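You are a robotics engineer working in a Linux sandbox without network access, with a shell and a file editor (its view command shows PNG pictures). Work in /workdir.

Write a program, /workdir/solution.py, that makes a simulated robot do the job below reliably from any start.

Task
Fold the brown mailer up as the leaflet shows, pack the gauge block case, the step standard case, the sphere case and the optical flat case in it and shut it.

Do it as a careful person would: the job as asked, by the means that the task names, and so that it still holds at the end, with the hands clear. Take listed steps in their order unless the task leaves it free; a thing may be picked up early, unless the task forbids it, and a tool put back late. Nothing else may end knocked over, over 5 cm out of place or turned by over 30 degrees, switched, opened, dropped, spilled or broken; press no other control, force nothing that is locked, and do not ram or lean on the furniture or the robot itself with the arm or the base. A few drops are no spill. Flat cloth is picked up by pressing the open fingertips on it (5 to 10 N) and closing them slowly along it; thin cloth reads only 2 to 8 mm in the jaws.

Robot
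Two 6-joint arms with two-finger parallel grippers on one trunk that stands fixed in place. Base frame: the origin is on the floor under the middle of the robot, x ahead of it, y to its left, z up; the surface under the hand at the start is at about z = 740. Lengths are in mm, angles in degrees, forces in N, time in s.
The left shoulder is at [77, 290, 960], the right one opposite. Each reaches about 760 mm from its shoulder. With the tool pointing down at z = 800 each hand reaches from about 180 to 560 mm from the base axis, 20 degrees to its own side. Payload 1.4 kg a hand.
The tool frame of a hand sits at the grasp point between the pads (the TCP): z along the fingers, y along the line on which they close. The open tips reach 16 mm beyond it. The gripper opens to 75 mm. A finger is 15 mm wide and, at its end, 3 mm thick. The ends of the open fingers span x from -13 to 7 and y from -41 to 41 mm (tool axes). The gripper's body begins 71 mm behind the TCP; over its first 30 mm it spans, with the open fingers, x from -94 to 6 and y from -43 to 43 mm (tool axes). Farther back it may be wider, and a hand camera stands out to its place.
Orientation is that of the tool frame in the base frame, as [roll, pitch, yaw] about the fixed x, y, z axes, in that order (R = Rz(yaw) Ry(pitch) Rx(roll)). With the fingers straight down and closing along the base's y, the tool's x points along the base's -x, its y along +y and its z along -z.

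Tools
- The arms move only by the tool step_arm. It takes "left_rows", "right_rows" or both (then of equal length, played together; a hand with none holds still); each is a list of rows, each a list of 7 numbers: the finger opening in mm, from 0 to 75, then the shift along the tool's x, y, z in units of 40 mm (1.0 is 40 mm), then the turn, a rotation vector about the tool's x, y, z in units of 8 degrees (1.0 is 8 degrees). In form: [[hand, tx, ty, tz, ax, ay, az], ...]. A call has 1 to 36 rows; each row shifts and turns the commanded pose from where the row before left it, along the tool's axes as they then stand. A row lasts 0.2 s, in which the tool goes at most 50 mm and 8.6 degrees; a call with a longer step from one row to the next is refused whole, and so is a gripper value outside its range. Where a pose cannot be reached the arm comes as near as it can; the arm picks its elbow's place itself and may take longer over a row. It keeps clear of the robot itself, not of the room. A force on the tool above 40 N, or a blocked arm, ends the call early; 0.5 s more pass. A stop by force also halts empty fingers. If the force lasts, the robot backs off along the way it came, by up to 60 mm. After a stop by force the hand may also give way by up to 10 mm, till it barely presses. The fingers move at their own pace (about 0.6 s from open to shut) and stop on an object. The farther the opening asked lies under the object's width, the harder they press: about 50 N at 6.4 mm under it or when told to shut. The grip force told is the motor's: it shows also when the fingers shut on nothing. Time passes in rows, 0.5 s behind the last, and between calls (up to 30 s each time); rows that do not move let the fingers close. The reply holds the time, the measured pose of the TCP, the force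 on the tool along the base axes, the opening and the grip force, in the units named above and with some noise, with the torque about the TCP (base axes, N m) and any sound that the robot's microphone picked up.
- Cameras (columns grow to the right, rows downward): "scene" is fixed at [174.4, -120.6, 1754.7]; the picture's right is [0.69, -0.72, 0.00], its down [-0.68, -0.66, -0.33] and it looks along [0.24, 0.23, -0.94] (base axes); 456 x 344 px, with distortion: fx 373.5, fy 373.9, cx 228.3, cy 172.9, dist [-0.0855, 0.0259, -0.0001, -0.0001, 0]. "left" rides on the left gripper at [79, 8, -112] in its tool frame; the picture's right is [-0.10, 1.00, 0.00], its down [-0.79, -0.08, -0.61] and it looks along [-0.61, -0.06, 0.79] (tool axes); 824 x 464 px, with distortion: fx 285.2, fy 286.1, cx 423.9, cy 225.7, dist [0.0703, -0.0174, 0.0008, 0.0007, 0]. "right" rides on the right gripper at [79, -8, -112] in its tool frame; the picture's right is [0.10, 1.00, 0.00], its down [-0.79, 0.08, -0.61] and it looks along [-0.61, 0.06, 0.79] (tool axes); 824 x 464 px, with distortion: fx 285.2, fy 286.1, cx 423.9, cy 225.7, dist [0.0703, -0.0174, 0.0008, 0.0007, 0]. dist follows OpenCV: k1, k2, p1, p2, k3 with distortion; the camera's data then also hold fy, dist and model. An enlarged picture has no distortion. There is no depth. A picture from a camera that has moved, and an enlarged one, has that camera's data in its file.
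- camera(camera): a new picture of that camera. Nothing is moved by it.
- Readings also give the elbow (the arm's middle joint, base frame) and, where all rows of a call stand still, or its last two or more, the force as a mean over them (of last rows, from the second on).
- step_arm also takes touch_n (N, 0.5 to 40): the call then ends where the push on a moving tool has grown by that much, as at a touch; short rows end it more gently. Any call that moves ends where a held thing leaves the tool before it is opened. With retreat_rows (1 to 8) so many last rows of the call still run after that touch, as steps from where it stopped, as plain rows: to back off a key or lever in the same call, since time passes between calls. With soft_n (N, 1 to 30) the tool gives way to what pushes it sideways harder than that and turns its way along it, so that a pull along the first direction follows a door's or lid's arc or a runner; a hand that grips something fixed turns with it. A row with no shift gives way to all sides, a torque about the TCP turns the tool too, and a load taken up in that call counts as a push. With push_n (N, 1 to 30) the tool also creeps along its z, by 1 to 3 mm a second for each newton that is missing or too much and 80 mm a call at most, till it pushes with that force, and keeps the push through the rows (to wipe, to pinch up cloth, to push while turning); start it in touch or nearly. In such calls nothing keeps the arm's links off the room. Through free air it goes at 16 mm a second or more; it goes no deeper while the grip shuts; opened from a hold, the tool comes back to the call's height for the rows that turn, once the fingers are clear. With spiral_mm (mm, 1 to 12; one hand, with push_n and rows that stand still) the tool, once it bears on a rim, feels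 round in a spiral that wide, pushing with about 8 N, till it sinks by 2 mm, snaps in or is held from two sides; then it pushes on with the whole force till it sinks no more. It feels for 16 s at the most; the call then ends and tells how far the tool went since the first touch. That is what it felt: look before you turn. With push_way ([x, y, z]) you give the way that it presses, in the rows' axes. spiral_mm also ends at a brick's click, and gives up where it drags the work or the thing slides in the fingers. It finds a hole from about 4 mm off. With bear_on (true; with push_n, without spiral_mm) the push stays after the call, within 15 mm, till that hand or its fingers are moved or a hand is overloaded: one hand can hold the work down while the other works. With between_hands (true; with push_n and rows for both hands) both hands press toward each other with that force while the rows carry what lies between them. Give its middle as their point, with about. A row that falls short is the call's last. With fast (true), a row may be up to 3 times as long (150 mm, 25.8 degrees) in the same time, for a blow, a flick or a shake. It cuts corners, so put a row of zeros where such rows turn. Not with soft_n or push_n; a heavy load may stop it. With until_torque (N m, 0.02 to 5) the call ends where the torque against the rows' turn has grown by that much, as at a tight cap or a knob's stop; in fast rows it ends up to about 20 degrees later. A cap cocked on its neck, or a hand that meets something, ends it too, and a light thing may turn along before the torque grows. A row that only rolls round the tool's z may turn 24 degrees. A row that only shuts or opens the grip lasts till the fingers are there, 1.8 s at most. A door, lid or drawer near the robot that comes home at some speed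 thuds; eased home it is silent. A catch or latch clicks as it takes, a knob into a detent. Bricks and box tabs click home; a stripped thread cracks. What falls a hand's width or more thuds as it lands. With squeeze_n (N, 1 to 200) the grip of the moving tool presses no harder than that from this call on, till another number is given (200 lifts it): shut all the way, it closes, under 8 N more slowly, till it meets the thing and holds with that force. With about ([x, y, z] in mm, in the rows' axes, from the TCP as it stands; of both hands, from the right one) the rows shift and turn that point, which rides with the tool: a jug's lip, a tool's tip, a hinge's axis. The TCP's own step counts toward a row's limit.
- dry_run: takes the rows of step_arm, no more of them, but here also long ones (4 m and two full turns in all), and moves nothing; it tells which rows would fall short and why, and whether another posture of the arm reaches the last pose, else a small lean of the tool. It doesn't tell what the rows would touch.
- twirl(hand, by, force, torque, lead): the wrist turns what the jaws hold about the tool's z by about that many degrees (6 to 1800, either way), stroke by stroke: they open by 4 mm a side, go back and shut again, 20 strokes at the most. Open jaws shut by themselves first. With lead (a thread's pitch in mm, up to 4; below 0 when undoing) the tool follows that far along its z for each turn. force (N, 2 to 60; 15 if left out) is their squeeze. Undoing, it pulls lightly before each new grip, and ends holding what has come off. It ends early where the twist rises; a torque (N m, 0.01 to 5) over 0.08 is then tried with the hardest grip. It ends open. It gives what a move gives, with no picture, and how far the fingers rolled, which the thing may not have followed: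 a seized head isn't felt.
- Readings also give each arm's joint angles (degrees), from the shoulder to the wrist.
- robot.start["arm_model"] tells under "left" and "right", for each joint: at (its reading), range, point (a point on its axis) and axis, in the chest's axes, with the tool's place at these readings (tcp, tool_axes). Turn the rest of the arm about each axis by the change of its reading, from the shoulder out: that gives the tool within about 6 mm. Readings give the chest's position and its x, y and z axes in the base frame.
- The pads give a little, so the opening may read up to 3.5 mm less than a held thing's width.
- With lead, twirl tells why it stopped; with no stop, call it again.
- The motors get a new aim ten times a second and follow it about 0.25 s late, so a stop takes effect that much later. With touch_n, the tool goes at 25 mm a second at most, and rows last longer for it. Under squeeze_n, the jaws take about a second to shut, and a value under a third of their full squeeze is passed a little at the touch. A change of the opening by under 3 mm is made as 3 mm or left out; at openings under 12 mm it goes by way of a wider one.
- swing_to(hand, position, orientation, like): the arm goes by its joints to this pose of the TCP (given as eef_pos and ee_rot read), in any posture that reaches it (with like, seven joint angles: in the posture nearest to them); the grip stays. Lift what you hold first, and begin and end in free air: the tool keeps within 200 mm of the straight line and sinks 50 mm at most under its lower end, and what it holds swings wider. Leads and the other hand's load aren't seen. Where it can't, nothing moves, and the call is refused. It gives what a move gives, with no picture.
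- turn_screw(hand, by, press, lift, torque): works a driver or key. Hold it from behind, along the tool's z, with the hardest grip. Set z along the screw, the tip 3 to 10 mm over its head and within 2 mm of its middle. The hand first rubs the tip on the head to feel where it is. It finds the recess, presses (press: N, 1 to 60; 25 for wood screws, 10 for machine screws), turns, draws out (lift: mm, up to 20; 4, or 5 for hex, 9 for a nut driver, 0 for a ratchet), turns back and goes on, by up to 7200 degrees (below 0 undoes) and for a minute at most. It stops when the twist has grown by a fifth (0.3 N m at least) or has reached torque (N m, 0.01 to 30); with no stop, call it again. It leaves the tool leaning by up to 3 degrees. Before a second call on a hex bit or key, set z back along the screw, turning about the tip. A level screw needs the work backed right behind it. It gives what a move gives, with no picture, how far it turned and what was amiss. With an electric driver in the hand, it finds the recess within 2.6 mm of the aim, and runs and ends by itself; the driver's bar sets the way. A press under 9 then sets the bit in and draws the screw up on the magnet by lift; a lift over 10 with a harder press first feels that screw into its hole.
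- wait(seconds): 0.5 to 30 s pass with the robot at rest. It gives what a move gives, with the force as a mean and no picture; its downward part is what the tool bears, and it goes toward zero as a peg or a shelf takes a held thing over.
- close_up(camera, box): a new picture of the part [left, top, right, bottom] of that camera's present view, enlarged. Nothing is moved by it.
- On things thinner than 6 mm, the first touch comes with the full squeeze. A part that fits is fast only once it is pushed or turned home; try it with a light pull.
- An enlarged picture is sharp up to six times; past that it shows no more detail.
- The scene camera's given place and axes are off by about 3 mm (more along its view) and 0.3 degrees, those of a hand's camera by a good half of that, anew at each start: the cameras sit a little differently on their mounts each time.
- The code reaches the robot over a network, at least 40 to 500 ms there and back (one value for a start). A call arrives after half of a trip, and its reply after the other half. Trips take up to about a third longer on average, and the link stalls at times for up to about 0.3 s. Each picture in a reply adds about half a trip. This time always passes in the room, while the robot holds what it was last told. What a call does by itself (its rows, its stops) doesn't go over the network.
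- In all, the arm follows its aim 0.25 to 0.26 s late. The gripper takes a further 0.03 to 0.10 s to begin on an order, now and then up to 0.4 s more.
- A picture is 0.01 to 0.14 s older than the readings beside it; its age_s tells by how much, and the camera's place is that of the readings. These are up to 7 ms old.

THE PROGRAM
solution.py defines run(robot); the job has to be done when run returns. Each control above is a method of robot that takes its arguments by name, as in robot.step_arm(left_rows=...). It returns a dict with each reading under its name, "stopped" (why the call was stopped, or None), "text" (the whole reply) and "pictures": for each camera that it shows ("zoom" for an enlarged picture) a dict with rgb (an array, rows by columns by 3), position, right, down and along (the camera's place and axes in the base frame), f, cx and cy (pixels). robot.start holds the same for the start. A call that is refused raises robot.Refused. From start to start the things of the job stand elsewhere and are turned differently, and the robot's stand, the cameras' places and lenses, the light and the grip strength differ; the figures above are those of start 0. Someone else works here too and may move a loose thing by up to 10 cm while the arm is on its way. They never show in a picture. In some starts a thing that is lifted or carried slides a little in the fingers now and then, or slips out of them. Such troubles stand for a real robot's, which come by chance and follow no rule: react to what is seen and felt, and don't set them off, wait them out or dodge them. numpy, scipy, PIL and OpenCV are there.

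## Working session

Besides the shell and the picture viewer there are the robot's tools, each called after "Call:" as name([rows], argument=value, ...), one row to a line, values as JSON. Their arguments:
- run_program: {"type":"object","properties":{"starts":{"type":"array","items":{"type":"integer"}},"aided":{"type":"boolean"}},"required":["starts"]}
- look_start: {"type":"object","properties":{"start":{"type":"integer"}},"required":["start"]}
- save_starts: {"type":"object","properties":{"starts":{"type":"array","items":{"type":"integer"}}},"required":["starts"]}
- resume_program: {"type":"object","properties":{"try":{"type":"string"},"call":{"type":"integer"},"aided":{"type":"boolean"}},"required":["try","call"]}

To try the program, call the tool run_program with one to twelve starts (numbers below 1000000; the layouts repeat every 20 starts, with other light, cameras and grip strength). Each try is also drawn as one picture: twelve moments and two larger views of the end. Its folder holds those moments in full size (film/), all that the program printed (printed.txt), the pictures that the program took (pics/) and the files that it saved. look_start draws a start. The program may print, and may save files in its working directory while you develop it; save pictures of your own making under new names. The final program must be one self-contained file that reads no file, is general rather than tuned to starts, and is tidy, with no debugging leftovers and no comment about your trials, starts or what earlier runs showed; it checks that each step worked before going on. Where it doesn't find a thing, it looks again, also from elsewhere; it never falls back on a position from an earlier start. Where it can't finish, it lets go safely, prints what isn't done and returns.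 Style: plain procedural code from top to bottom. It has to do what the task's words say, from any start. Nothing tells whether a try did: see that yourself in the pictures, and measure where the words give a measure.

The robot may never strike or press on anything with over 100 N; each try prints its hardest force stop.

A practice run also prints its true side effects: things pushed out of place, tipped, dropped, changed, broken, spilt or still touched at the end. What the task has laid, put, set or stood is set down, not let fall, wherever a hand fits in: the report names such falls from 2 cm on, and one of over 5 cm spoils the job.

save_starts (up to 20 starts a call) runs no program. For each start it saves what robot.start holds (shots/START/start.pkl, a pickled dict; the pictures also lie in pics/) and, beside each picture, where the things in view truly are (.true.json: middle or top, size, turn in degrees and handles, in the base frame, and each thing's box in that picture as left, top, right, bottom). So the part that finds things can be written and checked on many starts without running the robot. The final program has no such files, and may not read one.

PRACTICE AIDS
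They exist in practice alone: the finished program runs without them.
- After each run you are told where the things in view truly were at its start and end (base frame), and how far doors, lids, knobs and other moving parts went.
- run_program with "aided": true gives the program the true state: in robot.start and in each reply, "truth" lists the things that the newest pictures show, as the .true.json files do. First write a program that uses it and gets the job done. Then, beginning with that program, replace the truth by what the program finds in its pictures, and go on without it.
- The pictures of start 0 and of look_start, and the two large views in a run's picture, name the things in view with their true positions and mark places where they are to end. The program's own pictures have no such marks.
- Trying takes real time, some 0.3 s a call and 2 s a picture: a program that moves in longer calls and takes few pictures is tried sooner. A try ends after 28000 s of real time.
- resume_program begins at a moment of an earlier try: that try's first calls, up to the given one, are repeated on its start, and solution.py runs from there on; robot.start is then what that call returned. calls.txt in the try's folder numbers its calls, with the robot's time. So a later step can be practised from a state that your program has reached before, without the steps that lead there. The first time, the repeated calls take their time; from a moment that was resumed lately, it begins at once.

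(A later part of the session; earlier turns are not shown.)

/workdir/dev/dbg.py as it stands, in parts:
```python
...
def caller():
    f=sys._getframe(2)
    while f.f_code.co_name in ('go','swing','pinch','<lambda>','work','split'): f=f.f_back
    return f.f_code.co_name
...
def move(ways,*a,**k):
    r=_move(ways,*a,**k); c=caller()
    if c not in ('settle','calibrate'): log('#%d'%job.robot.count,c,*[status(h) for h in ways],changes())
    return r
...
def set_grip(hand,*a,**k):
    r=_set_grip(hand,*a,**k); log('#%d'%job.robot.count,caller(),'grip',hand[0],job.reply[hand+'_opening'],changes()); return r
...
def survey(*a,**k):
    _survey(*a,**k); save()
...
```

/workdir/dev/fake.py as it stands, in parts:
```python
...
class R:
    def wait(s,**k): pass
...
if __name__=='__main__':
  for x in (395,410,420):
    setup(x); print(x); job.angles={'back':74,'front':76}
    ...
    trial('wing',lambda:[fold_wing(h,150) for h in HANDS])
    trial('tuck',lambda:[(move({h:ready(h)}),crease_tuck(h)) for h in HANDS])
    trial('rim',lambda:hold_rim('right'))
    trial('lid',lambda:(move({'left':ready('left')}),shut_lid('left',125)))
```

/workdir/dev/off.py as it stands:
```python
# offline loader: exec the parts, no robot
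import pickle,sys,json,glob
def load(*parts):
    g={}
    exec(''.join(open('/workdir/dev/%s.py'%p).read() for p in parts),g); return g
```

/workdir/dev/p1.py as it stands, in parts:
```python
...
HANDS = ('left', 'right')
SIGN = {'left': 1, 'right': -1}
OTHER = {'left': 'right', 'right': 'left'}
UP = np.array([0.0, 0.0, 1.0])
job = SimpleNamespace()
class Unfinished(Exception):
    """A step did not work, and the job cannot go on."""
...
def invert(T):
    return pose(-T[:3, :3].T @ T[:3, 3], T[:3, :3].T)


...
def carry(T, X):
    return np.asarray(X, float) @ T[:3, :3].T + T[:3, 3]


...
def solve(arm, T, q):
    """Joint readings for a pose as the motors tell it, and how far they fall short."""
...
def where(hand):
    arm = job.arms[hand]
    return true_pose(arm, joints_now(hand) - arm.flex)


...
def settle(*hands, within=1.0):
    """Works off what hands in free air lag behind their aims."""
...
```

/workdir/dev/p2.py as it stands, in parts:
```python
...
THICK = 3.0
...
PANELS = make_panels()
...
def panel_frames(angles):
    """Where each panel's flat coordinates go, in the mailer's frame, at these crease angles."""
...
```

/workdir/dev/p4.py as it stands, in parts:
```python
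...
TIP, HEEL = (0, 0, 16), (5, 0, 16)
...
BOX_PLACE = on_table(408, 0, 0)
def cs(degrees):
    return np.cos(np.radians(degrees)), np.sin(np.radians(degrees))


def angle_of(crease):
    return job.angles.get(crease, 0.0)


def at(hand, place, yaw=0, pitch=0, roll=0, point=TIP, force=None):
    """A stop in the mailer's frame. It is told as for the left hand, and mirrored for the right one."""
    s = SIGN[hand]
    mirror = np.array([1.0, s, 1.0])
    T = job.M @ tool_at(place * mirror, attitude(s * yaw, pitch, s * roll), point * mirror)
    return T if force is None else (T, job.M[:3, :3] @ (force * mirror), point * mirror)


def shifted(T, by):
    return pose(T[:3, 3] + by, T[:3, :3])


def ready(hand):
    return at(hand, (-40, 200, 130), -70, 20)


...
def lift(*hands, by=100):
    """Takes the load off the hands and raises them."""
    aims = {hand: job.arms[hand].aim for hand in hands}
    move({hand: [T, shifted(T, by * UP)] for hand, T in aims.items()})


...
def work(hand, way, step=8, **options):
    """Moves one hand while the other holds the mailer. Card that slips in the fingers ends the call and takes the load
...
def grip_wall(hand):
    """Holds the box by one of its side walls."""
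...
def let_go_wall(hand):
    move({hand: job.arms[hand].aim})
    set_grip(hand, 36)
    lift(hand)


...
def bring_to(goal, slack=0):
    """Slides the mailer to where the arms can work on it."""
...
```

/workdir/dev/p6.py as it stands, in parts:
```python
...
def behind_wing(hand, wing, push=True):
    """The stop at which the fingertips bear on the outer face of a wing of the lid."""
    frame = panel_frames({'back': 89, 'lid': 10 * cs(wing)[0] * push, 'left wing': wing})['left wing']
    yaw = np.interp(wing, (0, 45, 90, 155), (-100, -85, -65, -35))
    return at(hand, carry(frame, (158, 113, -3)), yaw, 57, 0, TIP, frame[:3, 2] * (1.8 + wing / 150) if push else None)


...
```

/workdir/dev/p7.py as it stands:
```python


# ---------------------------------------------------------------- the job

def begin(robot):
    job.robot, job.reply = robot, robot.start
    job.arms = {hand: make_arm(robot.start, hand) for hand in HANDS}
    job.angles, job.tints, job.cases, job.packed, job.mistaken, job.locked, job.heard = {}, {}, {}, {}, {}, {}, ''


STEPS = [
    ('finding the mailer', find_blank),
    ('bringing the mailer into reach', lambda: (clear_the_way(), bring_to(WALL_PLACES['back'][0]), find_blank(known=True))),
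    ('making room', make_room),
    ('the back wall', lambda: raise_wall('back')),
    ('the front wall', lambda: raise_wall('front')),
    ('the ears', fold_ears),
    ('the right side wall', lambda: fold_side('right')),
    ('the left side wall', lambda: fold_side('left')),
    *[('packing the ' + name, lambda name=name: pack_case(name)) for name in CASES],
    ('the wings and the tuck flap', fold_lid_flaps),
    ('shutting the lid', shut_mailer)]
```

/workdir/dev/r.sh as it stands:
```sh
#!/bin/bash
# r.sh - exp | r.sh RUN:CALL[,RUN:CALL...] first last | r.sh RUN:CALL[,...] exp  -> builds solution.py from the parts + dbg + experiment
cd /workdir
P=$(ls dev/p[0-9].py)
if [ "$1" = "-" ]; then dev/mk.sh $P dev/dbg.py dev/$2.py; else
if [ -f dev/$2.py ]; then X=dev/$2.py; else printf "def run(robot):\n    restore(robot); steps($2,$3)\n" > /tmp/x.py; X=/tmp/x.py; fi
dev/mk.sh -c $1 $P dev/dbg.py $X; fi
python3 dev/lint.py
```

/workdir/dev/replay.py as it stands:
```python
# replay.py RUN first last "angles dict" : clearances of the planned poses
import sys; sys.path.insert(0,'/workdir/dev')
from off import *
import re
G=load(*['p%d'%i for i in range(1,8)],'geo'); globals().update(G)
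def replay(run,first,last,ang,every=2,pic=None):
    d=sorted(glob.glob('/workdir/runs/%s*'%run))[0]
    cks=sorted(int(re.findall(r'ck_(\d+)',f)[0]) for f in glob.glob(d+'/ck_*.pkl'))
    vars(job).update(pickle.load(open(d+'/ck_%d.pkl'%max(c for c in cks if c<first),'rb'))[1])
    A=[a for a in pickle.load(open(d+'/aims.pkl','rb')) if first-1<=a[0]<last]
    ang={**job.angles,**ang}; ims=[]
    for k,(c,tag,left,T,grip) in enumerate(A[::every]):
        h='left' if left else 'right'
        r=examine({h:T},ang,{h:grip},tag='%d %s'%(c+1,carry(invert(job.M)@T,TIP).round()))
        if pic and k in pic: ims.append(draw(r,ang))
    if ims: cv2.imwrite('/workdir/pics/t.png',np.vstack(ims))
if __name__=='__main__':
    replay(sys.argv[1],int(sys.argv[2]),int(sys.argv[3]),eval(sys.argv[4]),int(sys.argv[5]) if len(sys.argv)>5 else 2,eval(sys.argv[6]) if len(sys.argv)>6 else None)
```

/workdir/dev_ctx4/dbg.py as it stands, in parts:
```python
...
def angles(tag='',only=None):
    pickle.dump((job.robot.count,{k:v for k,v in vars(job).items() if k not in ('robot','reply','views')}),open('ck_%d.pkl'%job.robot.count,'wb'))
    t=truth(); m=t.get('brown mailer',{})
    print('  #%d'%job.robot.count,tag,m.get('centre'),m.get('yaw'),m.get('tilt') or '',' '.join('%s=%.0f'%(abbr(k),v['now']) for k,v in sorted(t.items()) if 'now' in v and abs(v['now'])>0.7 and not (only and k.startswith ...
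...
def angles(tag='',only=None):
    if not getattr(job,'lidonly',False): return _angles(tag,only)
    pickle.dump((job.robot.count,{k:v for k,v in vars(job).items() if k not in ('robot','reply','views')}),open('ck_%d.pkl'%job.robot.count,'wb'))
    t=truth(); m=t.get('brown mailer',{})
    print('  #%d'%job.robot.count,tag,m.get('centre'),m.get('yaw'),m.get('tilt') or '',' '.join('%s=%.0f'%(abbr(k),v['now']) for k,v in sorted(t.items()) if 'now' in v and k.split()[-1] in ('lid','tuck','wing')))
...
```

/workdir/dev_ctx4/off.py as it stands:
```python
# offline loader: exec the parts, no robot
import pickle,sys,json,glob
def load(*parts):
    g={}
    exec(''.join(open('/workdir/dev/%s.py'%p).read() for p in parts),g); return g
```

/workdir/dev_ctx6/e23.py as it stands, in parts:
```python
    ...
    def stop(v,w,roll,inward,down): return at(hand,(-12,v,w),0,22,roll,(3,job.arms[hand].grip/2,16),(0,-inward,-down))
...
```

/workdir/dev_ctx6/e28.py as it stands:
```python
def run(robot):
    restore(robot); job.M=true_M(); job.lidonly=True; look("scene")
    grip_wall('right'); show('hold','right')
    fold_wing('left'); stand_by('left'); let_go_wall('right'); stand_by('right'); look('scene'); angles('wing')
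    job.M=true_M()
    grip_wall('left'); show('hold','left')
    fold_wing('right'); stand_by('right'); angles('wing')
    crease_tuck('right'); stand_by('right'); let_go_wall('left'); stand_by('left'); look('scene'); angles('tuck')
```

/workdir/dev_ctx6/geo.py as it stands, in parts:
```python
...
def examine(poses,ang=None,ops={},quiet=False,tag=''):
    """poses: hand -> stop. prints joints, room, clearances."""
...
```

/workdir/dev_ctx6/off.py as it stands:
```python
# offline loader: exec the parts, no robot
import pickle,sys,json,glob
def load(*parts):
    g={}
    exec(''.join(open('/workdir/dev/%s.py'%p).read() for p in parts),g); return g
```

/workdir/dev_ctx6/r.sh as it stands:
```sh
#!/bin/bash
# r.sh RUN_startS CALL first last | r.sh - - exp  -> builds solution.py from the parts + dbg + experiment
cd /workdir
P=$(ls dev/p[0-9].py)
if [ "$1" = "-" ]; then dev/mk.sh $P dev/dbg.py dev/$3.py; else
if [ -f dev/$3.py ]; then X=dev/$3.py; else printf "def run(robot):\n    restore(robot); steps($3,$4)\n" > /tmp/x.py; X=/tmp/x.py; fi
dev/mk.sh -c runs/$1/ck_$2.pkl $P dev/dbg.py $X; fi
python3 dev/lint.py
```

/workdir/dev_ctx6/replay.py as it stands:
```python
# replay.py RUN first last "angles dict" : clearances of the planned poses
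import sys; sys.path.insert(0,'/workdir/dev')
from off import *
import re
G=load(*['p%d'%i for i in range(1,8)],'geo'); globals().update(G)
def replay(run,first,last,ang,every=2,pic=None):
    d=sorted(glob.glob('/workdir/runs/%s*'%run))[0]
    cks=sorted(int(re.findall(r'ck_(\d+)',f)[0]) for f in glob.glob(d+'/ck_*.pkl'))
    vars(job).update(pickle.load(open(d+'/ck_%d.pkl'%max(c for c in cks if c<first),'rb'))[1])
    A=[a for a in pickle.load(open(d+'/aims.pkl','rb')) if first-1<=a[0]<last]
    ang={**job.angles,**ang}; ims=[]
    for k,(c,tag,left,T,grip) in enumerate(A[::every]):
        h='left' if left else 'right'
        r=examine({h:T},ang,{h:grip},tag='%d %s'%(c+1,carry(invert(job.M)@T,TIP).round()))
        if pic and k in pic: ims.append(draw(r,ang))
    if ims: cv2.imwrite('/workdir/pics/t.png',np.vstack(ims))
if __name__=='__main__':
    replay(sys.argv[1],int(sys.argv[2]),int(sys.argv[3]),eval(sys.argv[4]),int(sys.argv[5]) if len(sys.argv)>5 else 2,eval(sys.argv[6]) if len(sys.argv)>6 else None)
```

```bash
cd /workdir; awk '/===== 12/{f=1} f' runs/071_start7/log.txt | cut -c1-200
```

```text
===== 12 the wings and the tuck flap call 648
#649 grip_wall r(-22,-84,46) e(1,1,2) F(1,1,-1) o36.0 
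#650 grip_wall grip r 8.8 
#651 grip_wall r(-29,-84,42) e(-2,1,0) F(1,0,-11) o8.8 
#652 fold_wing l(77,106,110) e(2,-2,4) F(-2,-0,0) o0.0 
#653 fold_wing l(56,72,122) e(21,18,13) F(-1,-6,-1) o0.0 M(407,-3,4,-2 t2) ga(390,26,16,-2 t2) Lwin=68 op(385,-39,13,-1 t2) sp(433,-39,16,179 t2) st(437,24,15,-2 t2)
#657 fold_wing l(64,64,119) e(22,16,11) F(-0,-6,-3) o0.0 M(409,-7,3,-3 t1) ga(393,23,15,-3 t1) Lwin=93 lid=-2 op(386,-42,13,-3 t1) sp(434,-43,16,177 t1) st(440,20,14,-4 t1)
#659 fold_wing l(28,97,108) e(1,-1,2) F(2,-0,-0) o0.0 M(408,-9,1,-2) ga(392,21,13,-3) Lwin=56 op(386,-44,12,-2) st(439,18,12,-3)
#660 fold_wing l(28,148,147) e(1,-1,1) F(2,1,0) o0.0 back=91 Lwin=54 lid=2
#661 let_go_wall r(-26,-90,43) e(1,-5,1) F(-1,-0,0) o8.8 sp(434,-43,15,179) st(438,20,12,-2)
#662 let_go_wall grip r 35.7 M(407,-7,1,-1) ga(390,22,13,-2)
#663 lift r(-25,-85,144) e(2,0,2) F(2,2,1) o35.7 
#664 survey l(-28,214,207) e(1,-2,2) F(0,-0,-0) o0.0 r(-35,-215,206) e(1,1,1) F(-1,0,0) o0.0 
#666 FIT (412.7,-5.3,-1.6) true(407,-7,-1) dis 0.025 Lwin=48~1[54] lid=-1~1 tuck=-2~1[-0] back=93~0 front=89~0 0.9s
#667 grip_wall l(-22,84,48) e(1,-1,3) F(-1,-0,-1) o36.0 
#668 grip_wall grip l 8.8 
#669 grip_wall l(-27,83,44) e(0,-2,2) F(-1,0,-11) o8.8 
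#670 fold_wing r(77,-108,103) e(2,2,2) F(-3,1,2) o0.0 
#671 fold_wing r(57,-70,122) e(22,-16,13) F(-0,6,-2) o0.0 M(411,-5,4,1 t2) ga(393,24,15,1 t2) Ltop=83 op(391,-42,16,1 t2) Rwin=70 sp(439,-38,19,-178 t2) st(440,25,14,1 t2)
#675 fold_wing r(63,-64,120) e(22,-16,11) F(0,8,-3) o0.0 M(414,-2,4,3 t1) ga(395,26,14,3 t1) lid=-1 op(394,-39,15,3 t1) Rwin=91 sp(442,-35,18,-177 t1) st(442,28,13,2 t1)
#677 fold_wing r(29,-97,107) e(2,2,1) F(1,0,0) o0.0 M(410,-2,1,0) ga(392,27,13,0) op(389,-39,12,1) Rwin=53 sp(437,-36,15,-179) st(439,27,12,0)
#678 fold_wing r(28,-148,147) e(1,1,1) F(0,-0,0) o0.0 
#679 fold_lid_flaps r(-38,-199,132) e(2,1,2) F(-2,-0,-1) o0.0 lid=2
#680 crease_tuck r(59,-36,198) e(1,-0,2) F(-3,-1,-1) o49.7 
#681 crease_tuck grip r 2.1 lid=-2 tuck=2
#682 crease_tuck r(36,-34,166) e(-3,2,-2) F(1,3,-2) o2.1 lid=-6 tuck=88
#684 crease_tuck r(40,-35,188) e(-3,1,0) F(1,0,0) o2.1 lid=-2 tuck=45
#685 crease_tuck grip r 39.9 
#686 crease_tuck r(11,-36,234) e(-0,0,3) F(2,0,2) o39.9 back=89
#687 let_go_wall l(-26,89,44) e(1,4,2) F(1,-1,-1) o8.8 
#688 let_go_wall grip l 35.7 
#689 lift l(-25,85,144) e(2,-0,2) F(-1,0,2) o35.7 
#690 survey l(-39,213,205) e(1,-2,0) F(0,1,1) o0.0 r(-23,-216,206) e(1,0,1) F(-1,-1,-0) o0.0 
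#692 FIT (416.4,0.0,-0.3) true(410,-2,0) dis 0.037 Rwin=46~0[53] lid=-4~0 tuck=45~0[45] Lwin=49~0[54] back=92~0 front=89~0 0.8s
===== 13 shutting the lid call 692
#693 hold_rim r(-14,-83,72) e(1,2,2) F(-0,0,-1) o0.0 
#697 hold_rim r(-19,-84,62) e(1,-0,0) F(-0,-1,-3) o0.0 
#698 hold_rim r(-20,-84,61) e(0,0,-1) F(-1,-2,-15) o0.0 
#699 shut_mailer l(-40,203,130) e(2,-1,2) F(-2,1,0) o0.0 
#700 shut_lid l(43,-20,207) e(1,0,3) F(-1,1,-1) o0.0 
#701 shut_lid l(20,-18,172) e(3,2,2) F(0,-0,-2) o0.0 lid=3 tuck=72
#702 shut_lid l(38,-22,167) e(11,-2,20) F(2,-1,-5) o0.0 
#707 shut_lid l(23,-22,180) e(-7,-2,-13) F(2,-2,0) o0.0 tuck=56
#708 shut_lid l(23,-23,179) e(-10,-3,-9) F(2,-1,0) o54.6 tuck=58
#709 shut_lid l(9,-23,148) e(-7,-3,-6) F(1,1,-3) o54.6 tuck=112
#710 shut_lid l(-6,-17,103) e(30,3,6) F(-2,-1,-4) o48.6 M(396,2,1,8) ga(374,29,13,8) lid=10 op(380,-37,12,8) Rwin=45 sp(427,-28,15,-171) st(420,35,12,8) tuck=130
#714 shut_lid l(-8,-13,95) e(39,7,31) F(-5,-2,-5) o46.5 back=91 M(381,4,2,16) ga(356,27,13,16) lid=16 op(370,-37,12,16) Rinn=96 Rwin=35 sp(416,-21,15,-164) st(401,40,12,16) tuck=150
STOPPED 715 stopped in row 8 (left hand): the held thing left the tool; the commanded pose is now the measured one
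#715 shut_lid l(-18,-40,108) e(0,0,0) F(0,0,1) o42.3 M(371,-16,2,2 t1) ga(350,15,13,5 t1) Lwin=53 lid=13 op(352,-52,12,3 t1) Rinn=94 Rtop=86 Rwin=42 sp(402,-47,16,-176 t1) st(397,18,13,5 t1) tuck=134
#716 shut_lid l(-1,-40,108) e(21,-20,45) F(2,-4,-19) o42.7 M(367,-17,2,0) ga(348,15,13,3) lid=8 op(347,-52,12,1) sp(397,-49,15,-178) st(395,17,12,3) tuck=129
#717 shut_lid l(-3,-39,104) e(19,-19,42) F(2,-2,-24) o42.7 
#719 shut_lid l(-23,-25,110) e(-20,-5,-1) F(1,0,-2) o42.3 M(335,-2,1,-3) ga(318,31,13,0) lid=-0 op(314,-37,12,-2) sp(364,-35,15,179) st(366,30,12,0)
#720 lift l(-26,-20,186) e(-24,0,-25) F(1,-0,4) o42.7 r(-81,-133,103) e(1,-1,-0) F(-0,-1,0) o0.0 back=89 M(332,-21,67,-1 t11) ga(312,12,72,2 t11) lid=-10 op(310,-54,81,0 t11) sp(360,-50,89,-179 t11) s
STOPPED 721 stopped in row 4 (left hand): the held thing left the tool; the commanded pose is now the measured one
#721 survey l(-44,40,199) e(0,0,0) F(-2,1,0) o0.0 r(-67,-156,132) e(0,0,0) F(-0,-0,1) o0.0 M(375,-20,1,26) ga(322,10,13,26) Ltop=86 lid=-1 op(348,-42,12,27) sp(372,-9,15,-153) st(357,32,12,27) tuck=84
#725 FIT (380.7,-18.5,25.8) true(375,-20,26) dis 0.002 lid=3~0[-1] Rwin=44~4[43] tuck=81~0[84] Lwin=47~1[52] back=88~0 front=87~0[90] 0.6s
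```

```bash
cd /workdir; grep -n -A32 "def behind_wing" dev_ctx4/p6.py | cut -c1-200; ls runs/060*/ runs/06[1-4]*/ | head -60; ls runs/071_start7/film
```

```text
20:def behind_wing(hand, wing, push=True):
21-    """The stop at which the fingertips bear on the outer face of a wing of the lid."""
22-    frame = panel_frames({'back': 89, 'lid': 10 * cs(wing)[0] * push, 'left wing': wing})['left wing']
23-    yaw = np.interp(wing, (0, 45, 90, 155), (-100, -85, -65, -35))
24-    return at(hand, carry(frame, (158, 113, -3)), yaw, 57, 0, TIP, frame[:3, 2] * (2.5 + wing / 70) if push else None)
25-
26-
27-def fold_wing(hand):
28-    job.arms[hand].grip = 0
29-    first = behind_wing(hand, -25, False)
30-    side = job.M[:3, 1] * SIGN[hand]
31-    move({hand: [pose(first[:3, 3] + 60 * side + 30 * UP, first[:3, :3]), first]})
32-    for part in ((0, 22, 45), (67, 90), (110, 130, 150, 150)):
33-        move({hand: [behind_wing(hand, wing) for wing in part]}, step=15); show('wing', hand); angles()
34-    job.robot.wait(seconds=10)
35-    move({hand: [behind_wing(hand, wing, wing > 120) for wing in (130, 110, 90, 60)]}, step=20)
36-    last = job.arms[hand].aim
37-    move({hand: pose(last[:3, 3] + 50 * side + 40 * UP, last[:3, :3])})
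38-
39-
40-def on_lid(hand, lid, tuck, panel, place, roll, finger, force=None, v=0):
41-    """The stop at which a fingertip is at a place of the lid or the tuck flap: the back finger (1) or the front one (-1)."""
42-    frame = panel_frames({'back': 89, 'lid': lid, 'tuck': tuck})[panel]
43-    return at(hand, carry(frame, (place[0], v, place[1])), -90, 45, roll, (5, finger * job.arms[hand].grip / 2, 16), force)
44-
45-
46-def crease_tuck(hand):
47-    spot = lambda lid, tuck, along=245: on_lid(hand, lid, tuck, 'tuck', (along, 1.5), lid + tuck, 0, v=40)
48-    job.arms[hand].grip = 50
49-    move({hand: [spot(0, 0, 310), spot(0, 0)]})
50-    set_grip(hand, 0); show('pinch', hand); angles()
51-    move({hand: [spot(-tuck / 12, tuck) for tuck in (20, 40, 60, 90, 90)]}, step=12); show('tuck', hand); angles()
52-    job.robot.wait(seconds=3)
runs/060_start0/:
calls.txt
ck_316.pkl
ck_317.pkl
ck_318.pkl
ck_327.pkl
ck_332.pkl
ck_333.pkl
ck_334.pkl
ck_338.pkl
ck_340.pkl
ck_341.pkl
ck_345.pkl
ck_351.pkl
film
film.png
pics
printed.txt
solution.py

runs/061_start0/:
calls.txt
ck_358.pkl
ck_359.pkl
ck_360.pkl
ck_363.pkl
ck_364.pkl
ck_365.pkl
ck_366.pkl
ck_367.pkl
ck_368.pkl
ck_369.pkl
ck_372.pkl
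film
film.png
pics
printed.txt
solution.py

runs/062_start0/:
calls.txt
ck_357.pkl
ck_358.pkl
ck_359.pkl
ck_360.pkl
ck_363.pkl
ck_365.pkl
ck_366.pkl
ck_367.pkl
ck_368.pkl
ck_371.pkl
ck_372.pkl
ck_373.pkl
ck_374.pkl
ck_375.pkl
ck_376.pkl
ck_377.pkl
ck_380.pkl
film
film.png
00_815s.png
01_861s.png
02_907s.png
03_956s.png
04_1008s.png
05_1064s.png
06_1122s.png
07_1181s.png
08_1243s.png
09_1310s.png
10_1380s.png
11_1399s.png
```

```bash
cd /workdir; cat > /tmp/a.py <<'E'
import sys; sys.path.insert(0,'/workdir/dev')
from replay import *
vars(job).update(pickle.load(open('runs/071_start7/ck_648.pkl','rb'))[1])
for w in (0,22,45,67,90,110,125,138,150):
    ang={**job.angles,'left wing':w,'lid':10*cs(w)[0]}
    st=behind_wing('left',w)
    examine({'left':st,'right':at('right',(-27,85,42),0,35,0,HEEL,(0,0,-12))},ang,{'right':8},tag='%d %s'%(w,carry(invert(job.M)@st[0],TIP).round()))
E
python /tmp/a.py | cut -c1-330
```

```text
0 [ 52. 113. 106.] l q[8, 40, 88, 53, 31, -94] room 24 off 15/3 tab 89 x 405 {'left wing': 2} | r q[41, 21, 128, 2, 110, 32] room 45 off 63/12 tab 55 x 176 {'front': 11, 'right front ear': 3, 'right outer': 0, 'right top': -1, 'right inner': -1} | hands 999 cmd 999
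22 [ 39. 112. 104.] l q[8, 32, 102, 35, 31, -79] room 28 off 18/3 tab 87 x 387 {'left wing': 3} | r q[41, 21, 128, 2, 110, 32] room 45 off 63/12 tab 55 x 176 {'front': 11, 'right front ear': 3, 'right outer': 0, 'right top': -1, 'right inner': -1} | hands 149 cmd 999
45 [ 28. 106. 103.] l q[10, 25, 115, 16, 34, -64] room 30 off 19/4 tab 87 x 367 {'left wing': 3} | r q[41, 21, 128, 2, 110, 32] room 45 off 63/12 tab 55 x 176 {'front': 11, 'right front ear': 3, 'right outer': 0, 'right top': -1, 'right inner': -1} | hands 133 cmd 139
67 [ 21.  95. 104.] l q[13, 19, 126, -3, 40, -46] room 36 off 19/4 tab 88 x 350 {'left wing': 2} | r q[41, 21, 128, 2, 110, 32] room 45 off 63/12 tab 55 x 176 {'front': 11, 'right front ear': 3, 'right outer': 0, 'right top': -1, 'right inner': -1} | hands 114 cmd 118
90 [ 20.  82. 106.] l q[18, 16, 133, -17, 51, -31] room 42 off 19/5 tab 90 x 329 {'left wing': 3} | r q[41, 21, 128, 2, 110, 32] room 45 off 63/12 tab 55 x 176 {'front': 11, 'right front ear': 3, 'right outer': 0, 'right top': -1, 'right inner': -1} | hands 91 cmd 96
110 [ 23.  69. 108.] l q[23, 14, 136, -24, 61, -20] room 39 off 20/5 tab 92 x 309 {'left wing': 4} | r q[41, 21, 128, 2, 110, 32] room 45 off 63/12 tab 55 x 176 {'front': 11, 'right front ear': 3, 'right outer': 0, 'right top': -1, 'right inner': -1} | hands 73 cmd 81
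125 [ 29.  60. 109.] l q[26, 15, 136, -27, 70, -13] room 39 off 22/5 tab 93 x 298 {'left wing': 5} | r q[41, 21, 128, 2, 110, 32] room 45 off 63/12 tab 55 x 176 {'front': 11, 'right front ear': 3, 'right outer': 0, 'right top': -1, 'right inner': -1} | hands 63 cmd 74
138 [ 35.  53. 109.] l q[29, 15, 136, -28, 77, -8] room 39 off 22/5 tab 93 x 292 {'left wing': 6} | r q[41, 21, 128, 2, 110, 32] room 45 off 63/12 tab 55 x 176 {'front': 11, 'right front ear': 3, 'right outer': 0, 'right top': -1, 'right inner': -1} | hands 57 cmd 69
150 [ 41.  48. 109.] l q[31, 17, 134, -29, 84, -4] room 41 off 21/4 tab 92 x 289 {'left wing': 5} | r q[41, 21, 128, 2, 110, 32] room 45 off 63/12 tab 55 x 176 {'front': 11, 'right front ear': 3, 'right outer': 0, 'right top': -1, 'right inner': -1} | hands 54 cmd 66
```

```bash
cd /workdir; for r in 060 061 062 063 064; do echo "== $r"; cut -c1-190 runs/${r}_*/printed.txt | head -48; done
```

```text
== 060
hold r [-23.3 -85.5  46. ] err [-0.4 -0.5  1.1] a0.7 F [  0.3   0.6 -13.5] op 8.8 
wing l [ 29.2 105.7 101.8] err [ 1.2  0.1 -1. ] a0.9 F [-4.4 -1.7  0.9] op 0.0 
  #316  [397.0, -2.0, 742.0] -88.0 1 Lwin=33 lid=9 Rwin=0
wing l [ 15.9  74.1 110. ] err [-3.9 -7.4  3.8] a1.7 F [-0.8 -1.5 -0.6] op 0.0 
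  #317  [398.0, -3.0, 743.0] -88.0 1 Lwin=100 lid=0 Rwin=0 tuck=1
wing l [ 51.7  40.8 123.2] err [10.6 -7.3 14.7] a3.4 F [ 0.9 -0.6  0.3] op 0.0 
  #318  [399.0, -3.0, 742.0] -89.0  Lwin=165 lid=-6 Rwin=0 tuck=1
  #327 wing [399.0, -3.0, 741.0] -89.0  Lwin=100 lid=-1 Rwin=1 tuck=1
hold l [-22.9  83.4  43.3] err [ 0.  -1.6 -1.5] a0.3 F [ 0.9  0.2 -9.8] op 8.8 
wing r [  25.4 -104.1  104.8] err [-2.6  1.6  2. ] a0.5 F [-3.3  1.7  0.9] op 0.0 
  #332  [397.0, -6.0, 742.0] -90.0  Lwin=100 lid=0 Rwin=52
wing r [ 12.6 -72.4 111.6] err [-7.2  9.1  5.5] a2.6 F [0.  2.5 0.2] op 0.0 
  #333  [397.0, -6.0, 742.0] -90.0  Lwin=100 lid=0 Rwin=106 tuck=1
wing r [ 49.9 -41.6 124.9] err [ 8.8  6.5 16.4] a3.9 F [1.3 0.8 0.1] op 0.0 
  #334  [398.0, -5.0, 742.0] -89.0  Lwin=100 lid=-7 Rwin=166 tuck=1
  #338 wing [398.0, -5.0, 741.0] -89.0  Lwin=100 lid=-1 Rwin=100
pinch r [ 54.1 -37.1 198.2] err [-3.3 -0.7  2.2] a0.3 F [ 0.5 -0.6  0.8] op 2.2 
  #340  [398.0, -5.0, 741.0] -89.0  Lwin=100 lid=-1 Rwin=100 tuck=2
tuck r [ 33.6 -35.8 163.5] err [-5.2  0.7 -4.1] a1.5 F [ 1.9  1.3 -0.3] op 2.2 
  #341  [399.0, -5.0, 741.0] -89.0  Lwin=99 lid=-4 Rwin=100 tuck=86
  #345  [399.0, -5.0, 741.0] -89.0  Lwin=99 lid=-1 Rwin=100 tuck=45
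  #351 tuck [397.0, -3.0, 741.0] -89.0  Lwin=99 lid=-1 Rwin=100 tuck=45
== 061
holder r [-20.1 -88.5  60.7] err [-0.1 -3.5 -0.8] a0.6 F [  0.8  -1.1 -15.9] op 0.0 
 l [ 46.  -22.6 191.8] err [ 1.2 -2.6 -2.9] a0.3 F [-2.6  1.3 -0.6] op 54.8 
  #358  [397.0, -3.0, 742.0] -89.0 1 Lwin=99 lid=-1 Rwin=100 tuck=45
 l [ 20.  -21.1 160.5] err [21.1 -1.1 11.6] a4.6 F [-1.4 -2.3 -7.1] op 54.8 
  #359  [397.0, -3.0, 741.0] -89.0  Lwin=99 lid=18 Rwin=100 tuck=49
 l [-12.3 -20.4 108.1] err [22.6 -0.4 11.1] a5.0 F [-0.4  0.  -2.1] op 47.5 
  #360  [397.0, -4.0, 741.0] -89.0  Lwin=99 lid=55 Rwin=100 tuck=48
settled l [-32.9 -21.4  97.3] err [ 2.  -1.4  0.4] a0.6 F [-1.1 -1.3 -0.7] op 47.5 
  #363  [392.0, -2.0, 742.0] -86.0  Lwin=99 lid=66 Rwin=100 tuck=48
 l [-38.4 -21.   73.2] err [ 8.5 -1.   9. ] a2.5 F [-1.7  0.9 -1.4] op 42.5 
  #364  [392.0, -2.0, 741.0] -86.0  Lwin=99 lid=82 Rwin=100 tuck=48
 l [-76.9 -13.9  72. ] err [-15.7   6.1 -11.4] a3.8 F [-1.4 -0.1 -1. ] op 42.7 
  #365  [392.0, -2.0, 741.0] -86.0  Lwin=99 lid=84 Rwin=100 tuck=45
 l [-78.6 -15.8  67.1] err [-13.7   4.2   4.8] a3.5 F [  2.3  -6.8 -13.9] op 42.2 
  #366  [392.0, -2.0, 741.0] -86.0  Lwin=99 lid=87 Rwin=100 tuck=32
 l [-78.4 -15.8  67.4] err [-13.4   4.2   5.1] a3.5 F [  2.1  -4.  -15.2] op 42.2 
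  #367  [392.0, -2.0, 741.0] -86.0  Lwin=99 lid=87 Rwin=100 tuck=32
  #368  [392.0, -2.0, 741.0] -86.0  Lwin=99 lid=87 Rwin=100 tuck=32
 l [-61.7 -19.3 105.2] err [-16.6   0.7  -6. ] a3.6 F [ 0.6 -0.   0.3] op 42.7 
  #369  [392.0, -2.0, 741.0] -86.0  Lwin=99 lid=62 Rwin=100 tuck=40
  #372 end [393.0, -1.0, 741.0] -86.0  Lwin=99 lid=54 Rwin=100 tuck=41
== 062
holder r [-20.9 -87.   60.5] err [-0.9 -3.  -1. ] a1.1 F [  0.1   0.8 -17. ] op 0.0 
  #357 held [397.0, -3.0, 742.0] -89.0  Lwin=99 lid=-1 Rwin=100 tuck=45
 l [ 40.7 -19.8 200.3] err [-0.8  0.2 -3.4] a0.4 F [ 0.4 -0.3 -0.4] op 0.0 
  #358  [397.0, -3.0, 742.0] -89.0  Lwin=99 lid=-1 Rwin=100 tuck=45
 l [ 21.8 -17.5 171.7] err [4.4 2.5 2.6] a1.4 F [ 2.  -2.3 -3. ] op 0.0 
  #359  [397.0, -3.0, 741.0] -89.0  Lwin=99 lid=4 Rwin=100 tuck=78
 l [ 35.2 -19.  159.1] err [ 9.1  1.  11.9] a2.8 F [ 2.1 -1.4 -6.1] op 0.0 
  #360  [397.0, -3.0, 741.0] -89.0  Lwin=99 lid=-2 Rwin=100 tuck=110
settled l [ 28.3 -26.8 157.6] err [ 2.2 -6.8 10.3] a2.5 F [ 1.4 -0.4 -3.4] op 0.0 
  #363  [397.0, -3.0, 741.0] -89.0  Lwin=99 lid=-0 Rwin=100 tuck=107
 l [ 22.7 -17.9 179.9] err [ -7.2   2.1 -13.4] a2.8 F [-1.2  1.4  0. ] op 0.0 
  #365  [397.0, -3.0, 741.0] -89.0  Lwin=99 lid=2 Rwin=100 tuck=66
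 l [ 25.7 -17.2 175.9] err [ -7.8   2.8 -11.5] a3.1 F [-0.1  0.6 -0.6] op 55.0 
  #366  [397.0, -3.0, 741.0] -89.0  Lwin=99 lid=3 Rwin=100 tuck=66
 l [  9.8 -19.4 148.7] err [-6.2  0.6 -5.7] a2.1 F [ 2.5 -0.5 -4.2] op 55.2 
  #367  [397.0, -3.0, 741.0] -89.0  Lwin=99 lid=10 Rwin=100 tuck=113
 l [-35.5 -17.   89.3] err [ 0.5  3.  -8. ] a1.9 F [ 1.1  1.2 -2.4] op 48.4 
  #368  [397.0, -3.0, 741.0] -89.0  Lwin=99 lid=45 Rwin=100 tuck=116
settled l [-39.3 -19.3  96.4] err [-3.2  0.7 -0.9] a0.7 F [-0.2 -0.5 -1.8] op 48.0 
  #371  [397.0, -3.0, 741.0] -89.0  Lwin=99 lid=42 Rwin=100 tuck=111
 l [-40.7 -18.4  66.4] err [6.3 1.6 2.2] a1.4 F [ 1.3 -0.1 -2.8] op 41.6 
  #372  [397.0, -3.0, 741.0] -89.0  Lwin=99 lid=61 Rwin=100 tuck=116
 l [-60.5 -19.3  79.9] err [ 0.6  0.7 -3.6] a0.7 F [ 0.4 -0.5 -2.9] op 44.0 
  #373  [397.0, -3.0, 741.0] -89.0  Lwin=99 lid=75 Rwin=100 tuck=101
 l [-64.1 -19.8  59.7] err [ 0.9  0.2 -2.6] a0.5 F [ 1.1  0.4 -1.9] op 44.2 
  #374  [397.0, -3.0, 741.0] -89.0  Lwin=99 lid=90 Rwin=100 tuck=89
 l [-63.8 -18.7  58.9] err [ 1.1  1.3 -3.4] a0.6 F [ 0.3 -1.  -8.2] op 44.2 
  #375  [397.0, -3.0, 741.0] -89.0  Lwin=99 lid=91 Rwin=100 tuck=88
  #376  [397.0, -3.0, 741.0] -89.0  Lwin=99 lid=91 Rwin=100 tuck=88
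 l [-49.  -18.7 106. ] err [-3.9  1.3 -5.2] a1.6 F [ 1.7 -0.4  0.5] op 44.0 
  #377  [397.0, -3.0, 741.0] -89.0  Lwin=99 lid=91 Rwin=100 tuck=88
  #380 end [397.0, -2.0, 741.0] -89.0  Lwin=99 lid=91 Rwin=100
== 063
Traceback (most recent call last):
KeyError: 'run'
Traceback (most recent call last):
KeyError: 'run'
Traceback (most recent call last):
KeyError: 'run'
Traceback (most recent call last):
KeyError: 'run'
Traceback (most recent call last):
KeyError: 'run'
Traceback (most recent call last):
KeyError: 'run'
== 064
left misses [0.2 0.4 0.6 0.6 0.3 0.8 0.6 0.6 0.3] errors [ 0.2 -0.5 -0.2 -2.3  0.3  0.2 -1.3 -0.1 -0.7 -0.1 -0.3 -0.   5.9 -4.2 -1.8  0.3  0.9 -0.   0.1 -0.   0.5  0.7]
right misses [1.  2.5 0.5 2.8 2.1 1.8 3.3 1.6 1.2] errors [-0.7  0.2 -0.2  0.3 -1.4  2.9 -1.3  0.7  0.  -0.   0.   0.6 -4.3 -2.  -0.6  0.1  0.6  0.3  0.1 -0.   0.5  0.7]
  #42 calibrated [343.0, 46.0, 741.0] -88.0  
M [346.  52.] 2.0
left misses [0.5 0.4 0.7 0.6 0.3 0.6 0.8 0.4] errors [-0.4  0.  -0.2  2.9  1.3  1.1  0.7 -1.1 -0.5 -0.1 -0.3 -0.1 -6.3  2.3 -3.5  0.6  1.3  0.5  0.1  0.   0.7  0.6]
right misses [0.7 1.2 0.9 0.5 0.8 0.4 0.3] errors [ 0.1 -0.1  0.5  1.4  0.8  0.9  0.7 -0.2  1.1  0.  -0.1  0.3 -4.8 -2.8 -2.5  0.3  1.4 -0.5  0.   0.   0.5  0.5]
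  #34 calibrated [460.0, 93.0, 741.0] -114.0  
M [454.  96.] -24.000000000000004
left misses [0.8 0.4 0.7 0.5 0.4 0.7 0.2 0.4 0.4] errors [ -1.8  -0.4   0.2   2.9  -0.3   1.5  -0.3  -0.2  -1.4  -0.1  -0.2  -0.3 -12.4  -3.7   1.1  -0.1   1.1   2.3   0.    0.    0.5   0.6]
right misses [0.4 2.4 0.6 2.2 1.4 1.4 0.5 1.  0.7] errors [-0.3  0.1 -0.5  1.2 -0.2 -0.2 -0.5  0.5  0.   0.  -0.  -0.1 -9.5 -9.4 -1.   0.3  0.7  0.7  0.1 -0.   0.5  0.7]
  #42 calibrated [413.0, -35.0, 741.0] -73.0  
M [418. -24.] 16.0
left misses [0.8 0.3 0.9 0.5 0.2 0.7 0.2 0.6 0.2] errors [-0.5  0.2  0.3  0.5  2.1  1.3 -1.  -0.3 -0.5  0.  -0.1 -0.3 -8.9  1.6 -4.8 -0.1  1.4  1.3  0.1  0.   0.6  0.5]
right misses [1.1 1.9 0.6 0.2 0.8 1.1 0.7 0.5 0.5 1. ] errors [ -0.6   0.1  -0.1   2.1   1.    2.9  -1.   -0.    0.2  -0.1  -0.2   0.7 -12.6  -7.   -0.7   0.1   1.3  -0.5   0.1  -0.    0.5  
  #44 calibrated [309.0, 15.0, 741.0] -68.0  
M [314.  20.] 21.999999999999996
```

```bash
cd /workdir; cat > dev/p6.py <<'E'


# ---------------------------------------------------------------- shutting

def steer(hand, stops, extra, within=3.5):
    """Takes a fingertip through stops against springy card. What their forces lack is learnt on the way and kept in
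    extra. Tells whether the tip came near each stop; if not, it has gone back the way it came."""
    for i, (T, force, point) in enumerate(stops):
        for _ in range(3):
            work(hand, [(T, force + extra, point)] * 2, 12)
            miss = carry(T, point) - carry(where(hand), point)
            extra += miss / 8
            extra *= 4 / max(4, np.linalg.norm(extra))
            if np.linalg.norm(miss) < within:
                break
        if np.linalg.norm(miss) > 13:
            work(hand, [stop[0] for stop in stops[i::-1]], 15)
            return False
    return True


def behind_wing(hand, wing, push=True):
    """The stop at which the fingertips bear on the outer face of a wing of the lid."""
    frame = panel_frames({'back': 89, 'lid': 10 * cs(wing)[0] * push, 'left wing': wing})['left wing']
    yaw = np.interp(wing, (0, 45, 90, 155), (-100, -85, -65, -35))
    return at(hand, carry(frame, (158, 114, -3)), yaw, 57, 0, TIP, frame[:3, 2] * (2.6 + wing / 200) if push else None)


def fold_wing(hand, most):
    arm, side = job.arms[hand], job.M[:3, 1] * SIGN[hand]
    arm.grip, first = 0, behind_wing(hand, -25, False)
    move({hand: [ready(hand), shifted(first, 60 * side + 30 * UP), first]})
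    move({hand: [behind_wing(hand, wing) for wing in (0, 22)]}, step=15)
    if steer(hand, [behind_wing(hand, wing) for wing in (40, 58, 76, 94, 112, 128, most - 8, most)], np.zeros(3)):
        job.robot.wait(seconds=10)
        work(hand, [behind_wing(hand, wing, wing > 120) for wing in (130, 110, 90, 60)], 20)
        job.angles[hand + ' wing'] = 0.58 * most + 3
    move({hand: shifted(arm.aim, 50 * side + 40 * UP)})


def fold_wings():
    for hand in HANDS:
        for most in (148, 152, 156, None):
            if angle_of(hand + ' wing') > 73:
                break
            if most is None:
                raise Unfinished(f'the {hand} wing does not stay folded')
            bring_to(BOX_PLACE, 6)
            grip_wall(OTHER[hand])
            fold_wing(hand, most)
            let_go_wall(OTHER[hand])
            survey(hand + ' wing', 'lid')


def on_lid(hand, lid, tuck, panel, place, roll, finger, force=None, v=-20):
    """The stop at which a fingertip is at a place of the lid or the tuck flap: the back finger (1) or the front one (-1)."""
    frame = panel_frames({'back': 89, 'lid': lid, 'tuck': tuck})[panel]
    return at(hand, carry(frame, (place[0], v, place[1])), -90, 45, roll, (5, finger * job.arms[hand].grip / 2, 16), force)


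def crease_tuck(hand):
    """Pinches the tuck flap from above and folds it forward."""
    def spot(lid, tuck, along=245):
        return on_lid(hand, lid, tuck, 'tuck', (along, 1.5), lid + tuck, 0, v=40)

    job.arms[hand].grip = 50
    move({hand: ready(hand)}, step=40)
    move({hand: [spot(angle_of('lid'), angle_of('tuck'), along) for along in (300, 245)]})
    set_grip(hand, 0)
    work(hand, [spot(-tuck / 12, tuck) for tuck in (20, 40, 60, 90, 90) if tuck > angle_of('tuck')], 12)
    job.robot.wait(seconds=3)
    work(hand, [spot(-tuck / 12, tuck) for tuck in (60, 45)], 12)
    set_grip(hand, 40)
    move({hand: spot(-5, 45, 300)})
    job.angles['tuck'] = 45


def fold_tuck():
    for _ in range(3):
        if angle_of('tuck') < 35:
            bring_to(BOX_PLACE, 6)
            grip_wall('left')
            crease_tuck('right')
            let_go_wall('left')
            survey('lid', 'tuck')
    if angle_of('tuck') < 35:
        raise Unfinished('the tuck flap does not stay folded')


def on_tuck(hand, lid, tuck, roll, moments, along=249.5, off=0):
    """The stop at which the front fingertip bears on the tuck flap, with these moments on the lid's crease and its own."""
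    frames = panel_frames({'back': 89, 'lid': lid, 'tuck': tuck})
    place = carry(frames['tuck'], (along, 0, 0))
    levers = [place - carry(frames[name], (*PANELS[name][1], THICK / 2)) for name in ('lid', 'tuck')]
    back, up = np.linalg.solve([(-w, u) for u, _, w in levers], moments)
    return on_lid(hand, lid, tuck, 'tuck', (along, -off), roll, -1, np.array([back, 0, up]))


def hold_rim(hand):
    """Holds the box down by the top of a side wall, clear of the lid."""
    def spot(w, force=None):
        return at(hand, (-20, 84, w), 0, 25, -32, HEEL, force)

    job.arms[hand].grip = 0
    move({hand: [spot(130), spot(80), spot(68)]})
    settle(hand)
    move({hand: [spot(61.5, (0, 0, -f)) for f in (0, 2)]}, step=3)
    job.hold = spot(61.5, (0, 0, -16))
    move({hand: job.hold}, step=12)


def bend_tuck(hand):
    """Presses the tuck flap down past square, so that it bends more easily than the lid from then on."""
    def spot(lid, tuck, roll, moment):
        return on_tuck(hand, lid, tuck, roll, (0, moment), 256, 3)

    job.arms[hand].grip = 0
    first = on_tuck(hand, 0, 35, 55, (0, 0), 258, 8)[0]
    move({hand: [shifted(first, 40 * UP), first]})
    work(hand, [spot(0, 50, 55, 50), spot(0, 70, 55, 100)])
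    if steer(hand, [spot(0, 85, 48, 140), spot(0, 97, 35, 150), spot(-2, 108, 28, 150), spot(-2, 118, 28, 150)], np.zeros(3)):
        job.robot.wait(seconds=5)
        job.angles['tuck'] = 64
    work(hand, [spot(0, 90, 25, 30), spot(0, 45, 10, 0)], 15)


def lower_lid(hand):
    """Swings the lid down by the tuck flap, which is held bent till its end is behind the front wall, and presses it home."""
    arm, rest, extra = job.arms[hand], angle_of('tuck'), np.zeros(3)

    def spot(lid, tuck, roll):
        return on_tuck(hand, lid, tuck, roll, 140 * np.clip((lid / 24, (tuck - rest + 14) / (132 - rest)), 0, 1))

    def on_top(lid, roll, force):
        return on_lid(hand, lid, 0, 'lid', (189, 0), roll, 1, np.array([0, 0, -force]))

    arm.grip = 50
    work(hand, spot(0, rest - 20, 0), 15)
    if not steer(hand, [spot(*state) for state in ((0, 85, -5), (3, 100, -8), (12, 108, -6), (25, 110, 2), (38, 112, 10), (50, 113, 22))], extra):
        return
    arm.grip = 43
    work(hand, [(T, force + extra, point) for T, force, point in (spot(62, 113, 32), spot(70, 106, 39))])
    work(hand, [on_top(72, 35, 2), on_top(74, 0, 2.5)])
    work(hand, on_top(90, 0, 3))
    work(hand, on_top(90, 0, 8))
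    job.robot.wait(seconds=10)
    work(hand, [on_top(90, 0, 0), on_top(80, 0, 0), on_top(50, 0, 0)])
    job.angles.update(lid=90, tuck=88)


def shut_lid():
    for _ in range(3):
        bring_to(BOX_PLACE, 6)
        hold_rim('right')
        move({'left': ready('left')}, step=40)
        if angle_of('tuck') < 58:
            bend_tuck('left')
        else:
            job.arms['left'].grip = 0
            move({'left': shifted(on_tuck('left', 0, 35, 0, (0, 0))[0], 30 * UP)})
        lower_lid('left')
        lift('left', by=60)
        lift('right', by=40)
        survey('lid', 'tuck')
        if angle_of('lid') > 85:
            return
    raise Unfinished('the lid is not shut')
E
python - <<'E'
s=open('/workdir/dev/p7.py').read()
s=s.replace("""    ('the wings and the tuck flap', fold_lid_flaps),
    ('shutting the lid', shut_mailer)]""","""    ('the wings', fold_wings),
    ('the tuck flap', fold_tuck),
    ('shutting the lid', shut_lid)]""")
open('/workdir/dev/p7.py','w').write(s)
s=open('/workdir/dev/fake.py').read()
s=s.replace("(move({'left':ready('left')}),shut_lid('left',125))","(move({'left':ready('left')}),bend_tuck('left'),lower_lid('left'))").replace("(395,410,420)","(408,)")
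s=s.replace("[(move({h:ready(h)}),crease_tuck(h)) for h in HANDS]","crease_tuck('right')")
open('/workdir/dev/fake.py','w').write(s)
s=open('/workdir/dev/dbg.py').read()
s=s.replace("in ('go','swing','pinch','<lambda>','work','split')","in ('go','swing','pinch','<lambda>','work','split','steer')")
open('/workdir/dev/dbg.py','w').write(s)
E
python dev/fake.py | tail -5; ls runs/071_start7/*.pkl; dev/r.sh 071_start7:648 12 14
```

```text
  gripwall     L room  25 trunk  21 | R room  25 trunk  21
  wing         L room   7 trunk 155 | R room   7 trunk 155
  tuck         R room   2 trunk 156
  rim          R room  23 trunk  39
  lid          L room  20 trunk 156
runs/071_start7/aims.pkl
runs/071_start7/ck_622.pkl
runs/071_start7/ck_648.pkl
runs/071_start7/ck_666.pkl
runs/071_start7/ck_692.pkl
runs/071_start7/ck_725.pkl
runs/071_start7/raw.pkl
runs/071_start7/views.pkl
built 1869 lines
```

Call:
resume_program(try="071_start7", call=648, aided=true)

```text
start 7: the program ran to its end; ended at 1516 s after 158 calls; force stops 0; side effects: none; picture: runs/072_start7/film.png
truly, at the start (base frame, mm): brown mailer middle [309.0, 15.0, 741.0], turned -68.0 degrees; gauge block case middle [275.0, 268.0, 750.0], turned -159.0 degrees; brown mailer inside top [312.0, 16.0, 743.0], turned -68.0 degrees; step standard case middle [410.0, 301.0, 749.0], turned -40.0 degrees; sphere case middle [494.0, -179.0, 752.0], turned 74.0 degrees; optical flat case middle [297.0, -245.0, 749.0], turned 89.0 degrees; brown mailer left back ear middle [343.0, 146.0, 741.0], turned to 0.0 degrees (shut 90.0, open 0.0); brown mailer right front ear middle [274.0, -117.0, 741.0], turned to -0.0 degrees (shut 90.0, open 0.0); brown mailer right outer wall middle [353.0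, -94.0, 741.0], turned to -0.0 degrees (shut 90.0, open 0.0); brown mailer right wall top middle [365.0, -124.0, 741.0], turned to 0.0 degrees (shut 90.0, open 0.0); brown mailer left lid wing middle [424.0, 168.0, 741.0], turned to 0.0 degrees (shut 90.0, open 0.0); brown mailer right inner wall middle [377.0, -153.0, 741.0], turned to 0.0 degrees (shut 90.0, open 0.0); brown mailer left outer wall middle [264.0, 124.0, 741.0], turned to -0.0 degrees (shut 90.0, open 0.0); brown mailer left wall top middle [252.0, 153.0, 741.0], turned to 0.0 degrees (shut 90.0, open 0.0); brown mailer back wall middle [386.0, 46.0, 741.0], turned to -0.0 degrees (shut 90.0, open 0.0); brown mailer left inner wall middle [240.0, 183.0, 741.0], turned to 0.0 degrees (shut 90.0, open 0.0)
truly, at the end (base frame, mm): brown mailer middle [404.0, 0.0, 741.0], turned -89.0 degrees; gauge block case middle [386.0, 28.0, 753.0], turned -89.0 degrees; optical flat case middle [384.0, -37.0, 752.0], turned -89.0 degrees; brown mailer right lid wing middle [404.0, -77.0, 813.0], turned to 90.6 degrees (shut 90.0, open 0.0); brown mailer left lid wing middle [400.0, 76.0, 813.0], turned to 90.8 degrees (shut 90.0, open 0.0); brown mailer right wall top middle [406.0, -85.0, 800.0], turned to 87.4 degrees (shut 90.0, open 0.0); brown mailer left wall top middle [403.0, 85.0, 800.0], turned to 81.3 degrees (shut 90.0, open 0.0); brown mailer right outer wall middle [406.0, -89.0, 771.0], turned to 89.6 degrees (shut 90.0, open 0.0); brown mailer right inner wall middle [406.0, -82.0, 771.0], turned to 93.0 degrees (shut 90.0, open 0.0); brown mailer left outer wall middle [403.0, 88.0, 771.0], turned to 89.6 degrees (shut 90.0, open 0.0); brown mailer left inner wall middle [403.0, 81.0, 772.0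], turned to 98.0 degrees (shut 90.0, open 0.0); brown mailer lid middle [415.0, 0.0, 830.0], turned to 53.2 degrees (shut 90.0, open 0.0); brown mailer tuck flap middle [347.0, -1.0, 858.0], turned to 41.7 degrees (shut 90.0, open 0.0); brown mailer back wall middle [458.0, 1.0, 771.0], turned to 91.0 degrees (shut 90.0, open 0.0); brown mailer front wall middle [351.0, -1.0, 770.0], turned to 90.6 degrees (shut 90.0, open 0.0); probe hood middle [435.0, -470.0, 772.0], turned -90.0 degrees
truly, parts that move: brown mailer left back ear turns from 90 (shut) to 0 (open) degrees: 0 at the start, 0 to 90 on the way, 89.5 at the end; brown mailer right front ear turns from 90 (shut) to 0 (open) degrees: -0 at the start, -0 to 89.7 on the way, 89.5 at the end; brown mailer right outer wall turns from 90 (shut) to 0 (open) degrees: -0 at the start, -0 to 90.2 on the way, 89.6 at the end; brown mailer right wall top turns from 90 (shut) to 0 (open) degrees: 0 at the start, 0 to 87.4 on the way, 87.4 at the end; brown mailer left lid wing turns from 90 (shut) to 0 (open) degrees: 0 at the start, -0.1 to 154.1 on the way, 90.8 at the end; brown mailer right inner wall turns from 90 (shut) to 0 (open) degrees: 0 at the start, 0 to 99.3 on the way, 93 at the end; brown mailer left outer wall turns from 90 (shut) to 0 (open) degrees: -0 at the start, -0 to 90.4 on the way, 89.6 at the end; brown mailer left wall top turns from 90 (shut) to 0 (open) degrees: 0 at the start, 0 to 81.4 on the way, 81.3 at the end
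FAILED 806 the mailer was lost from sight, or is out of shape 12@648 13@703 14@720
```

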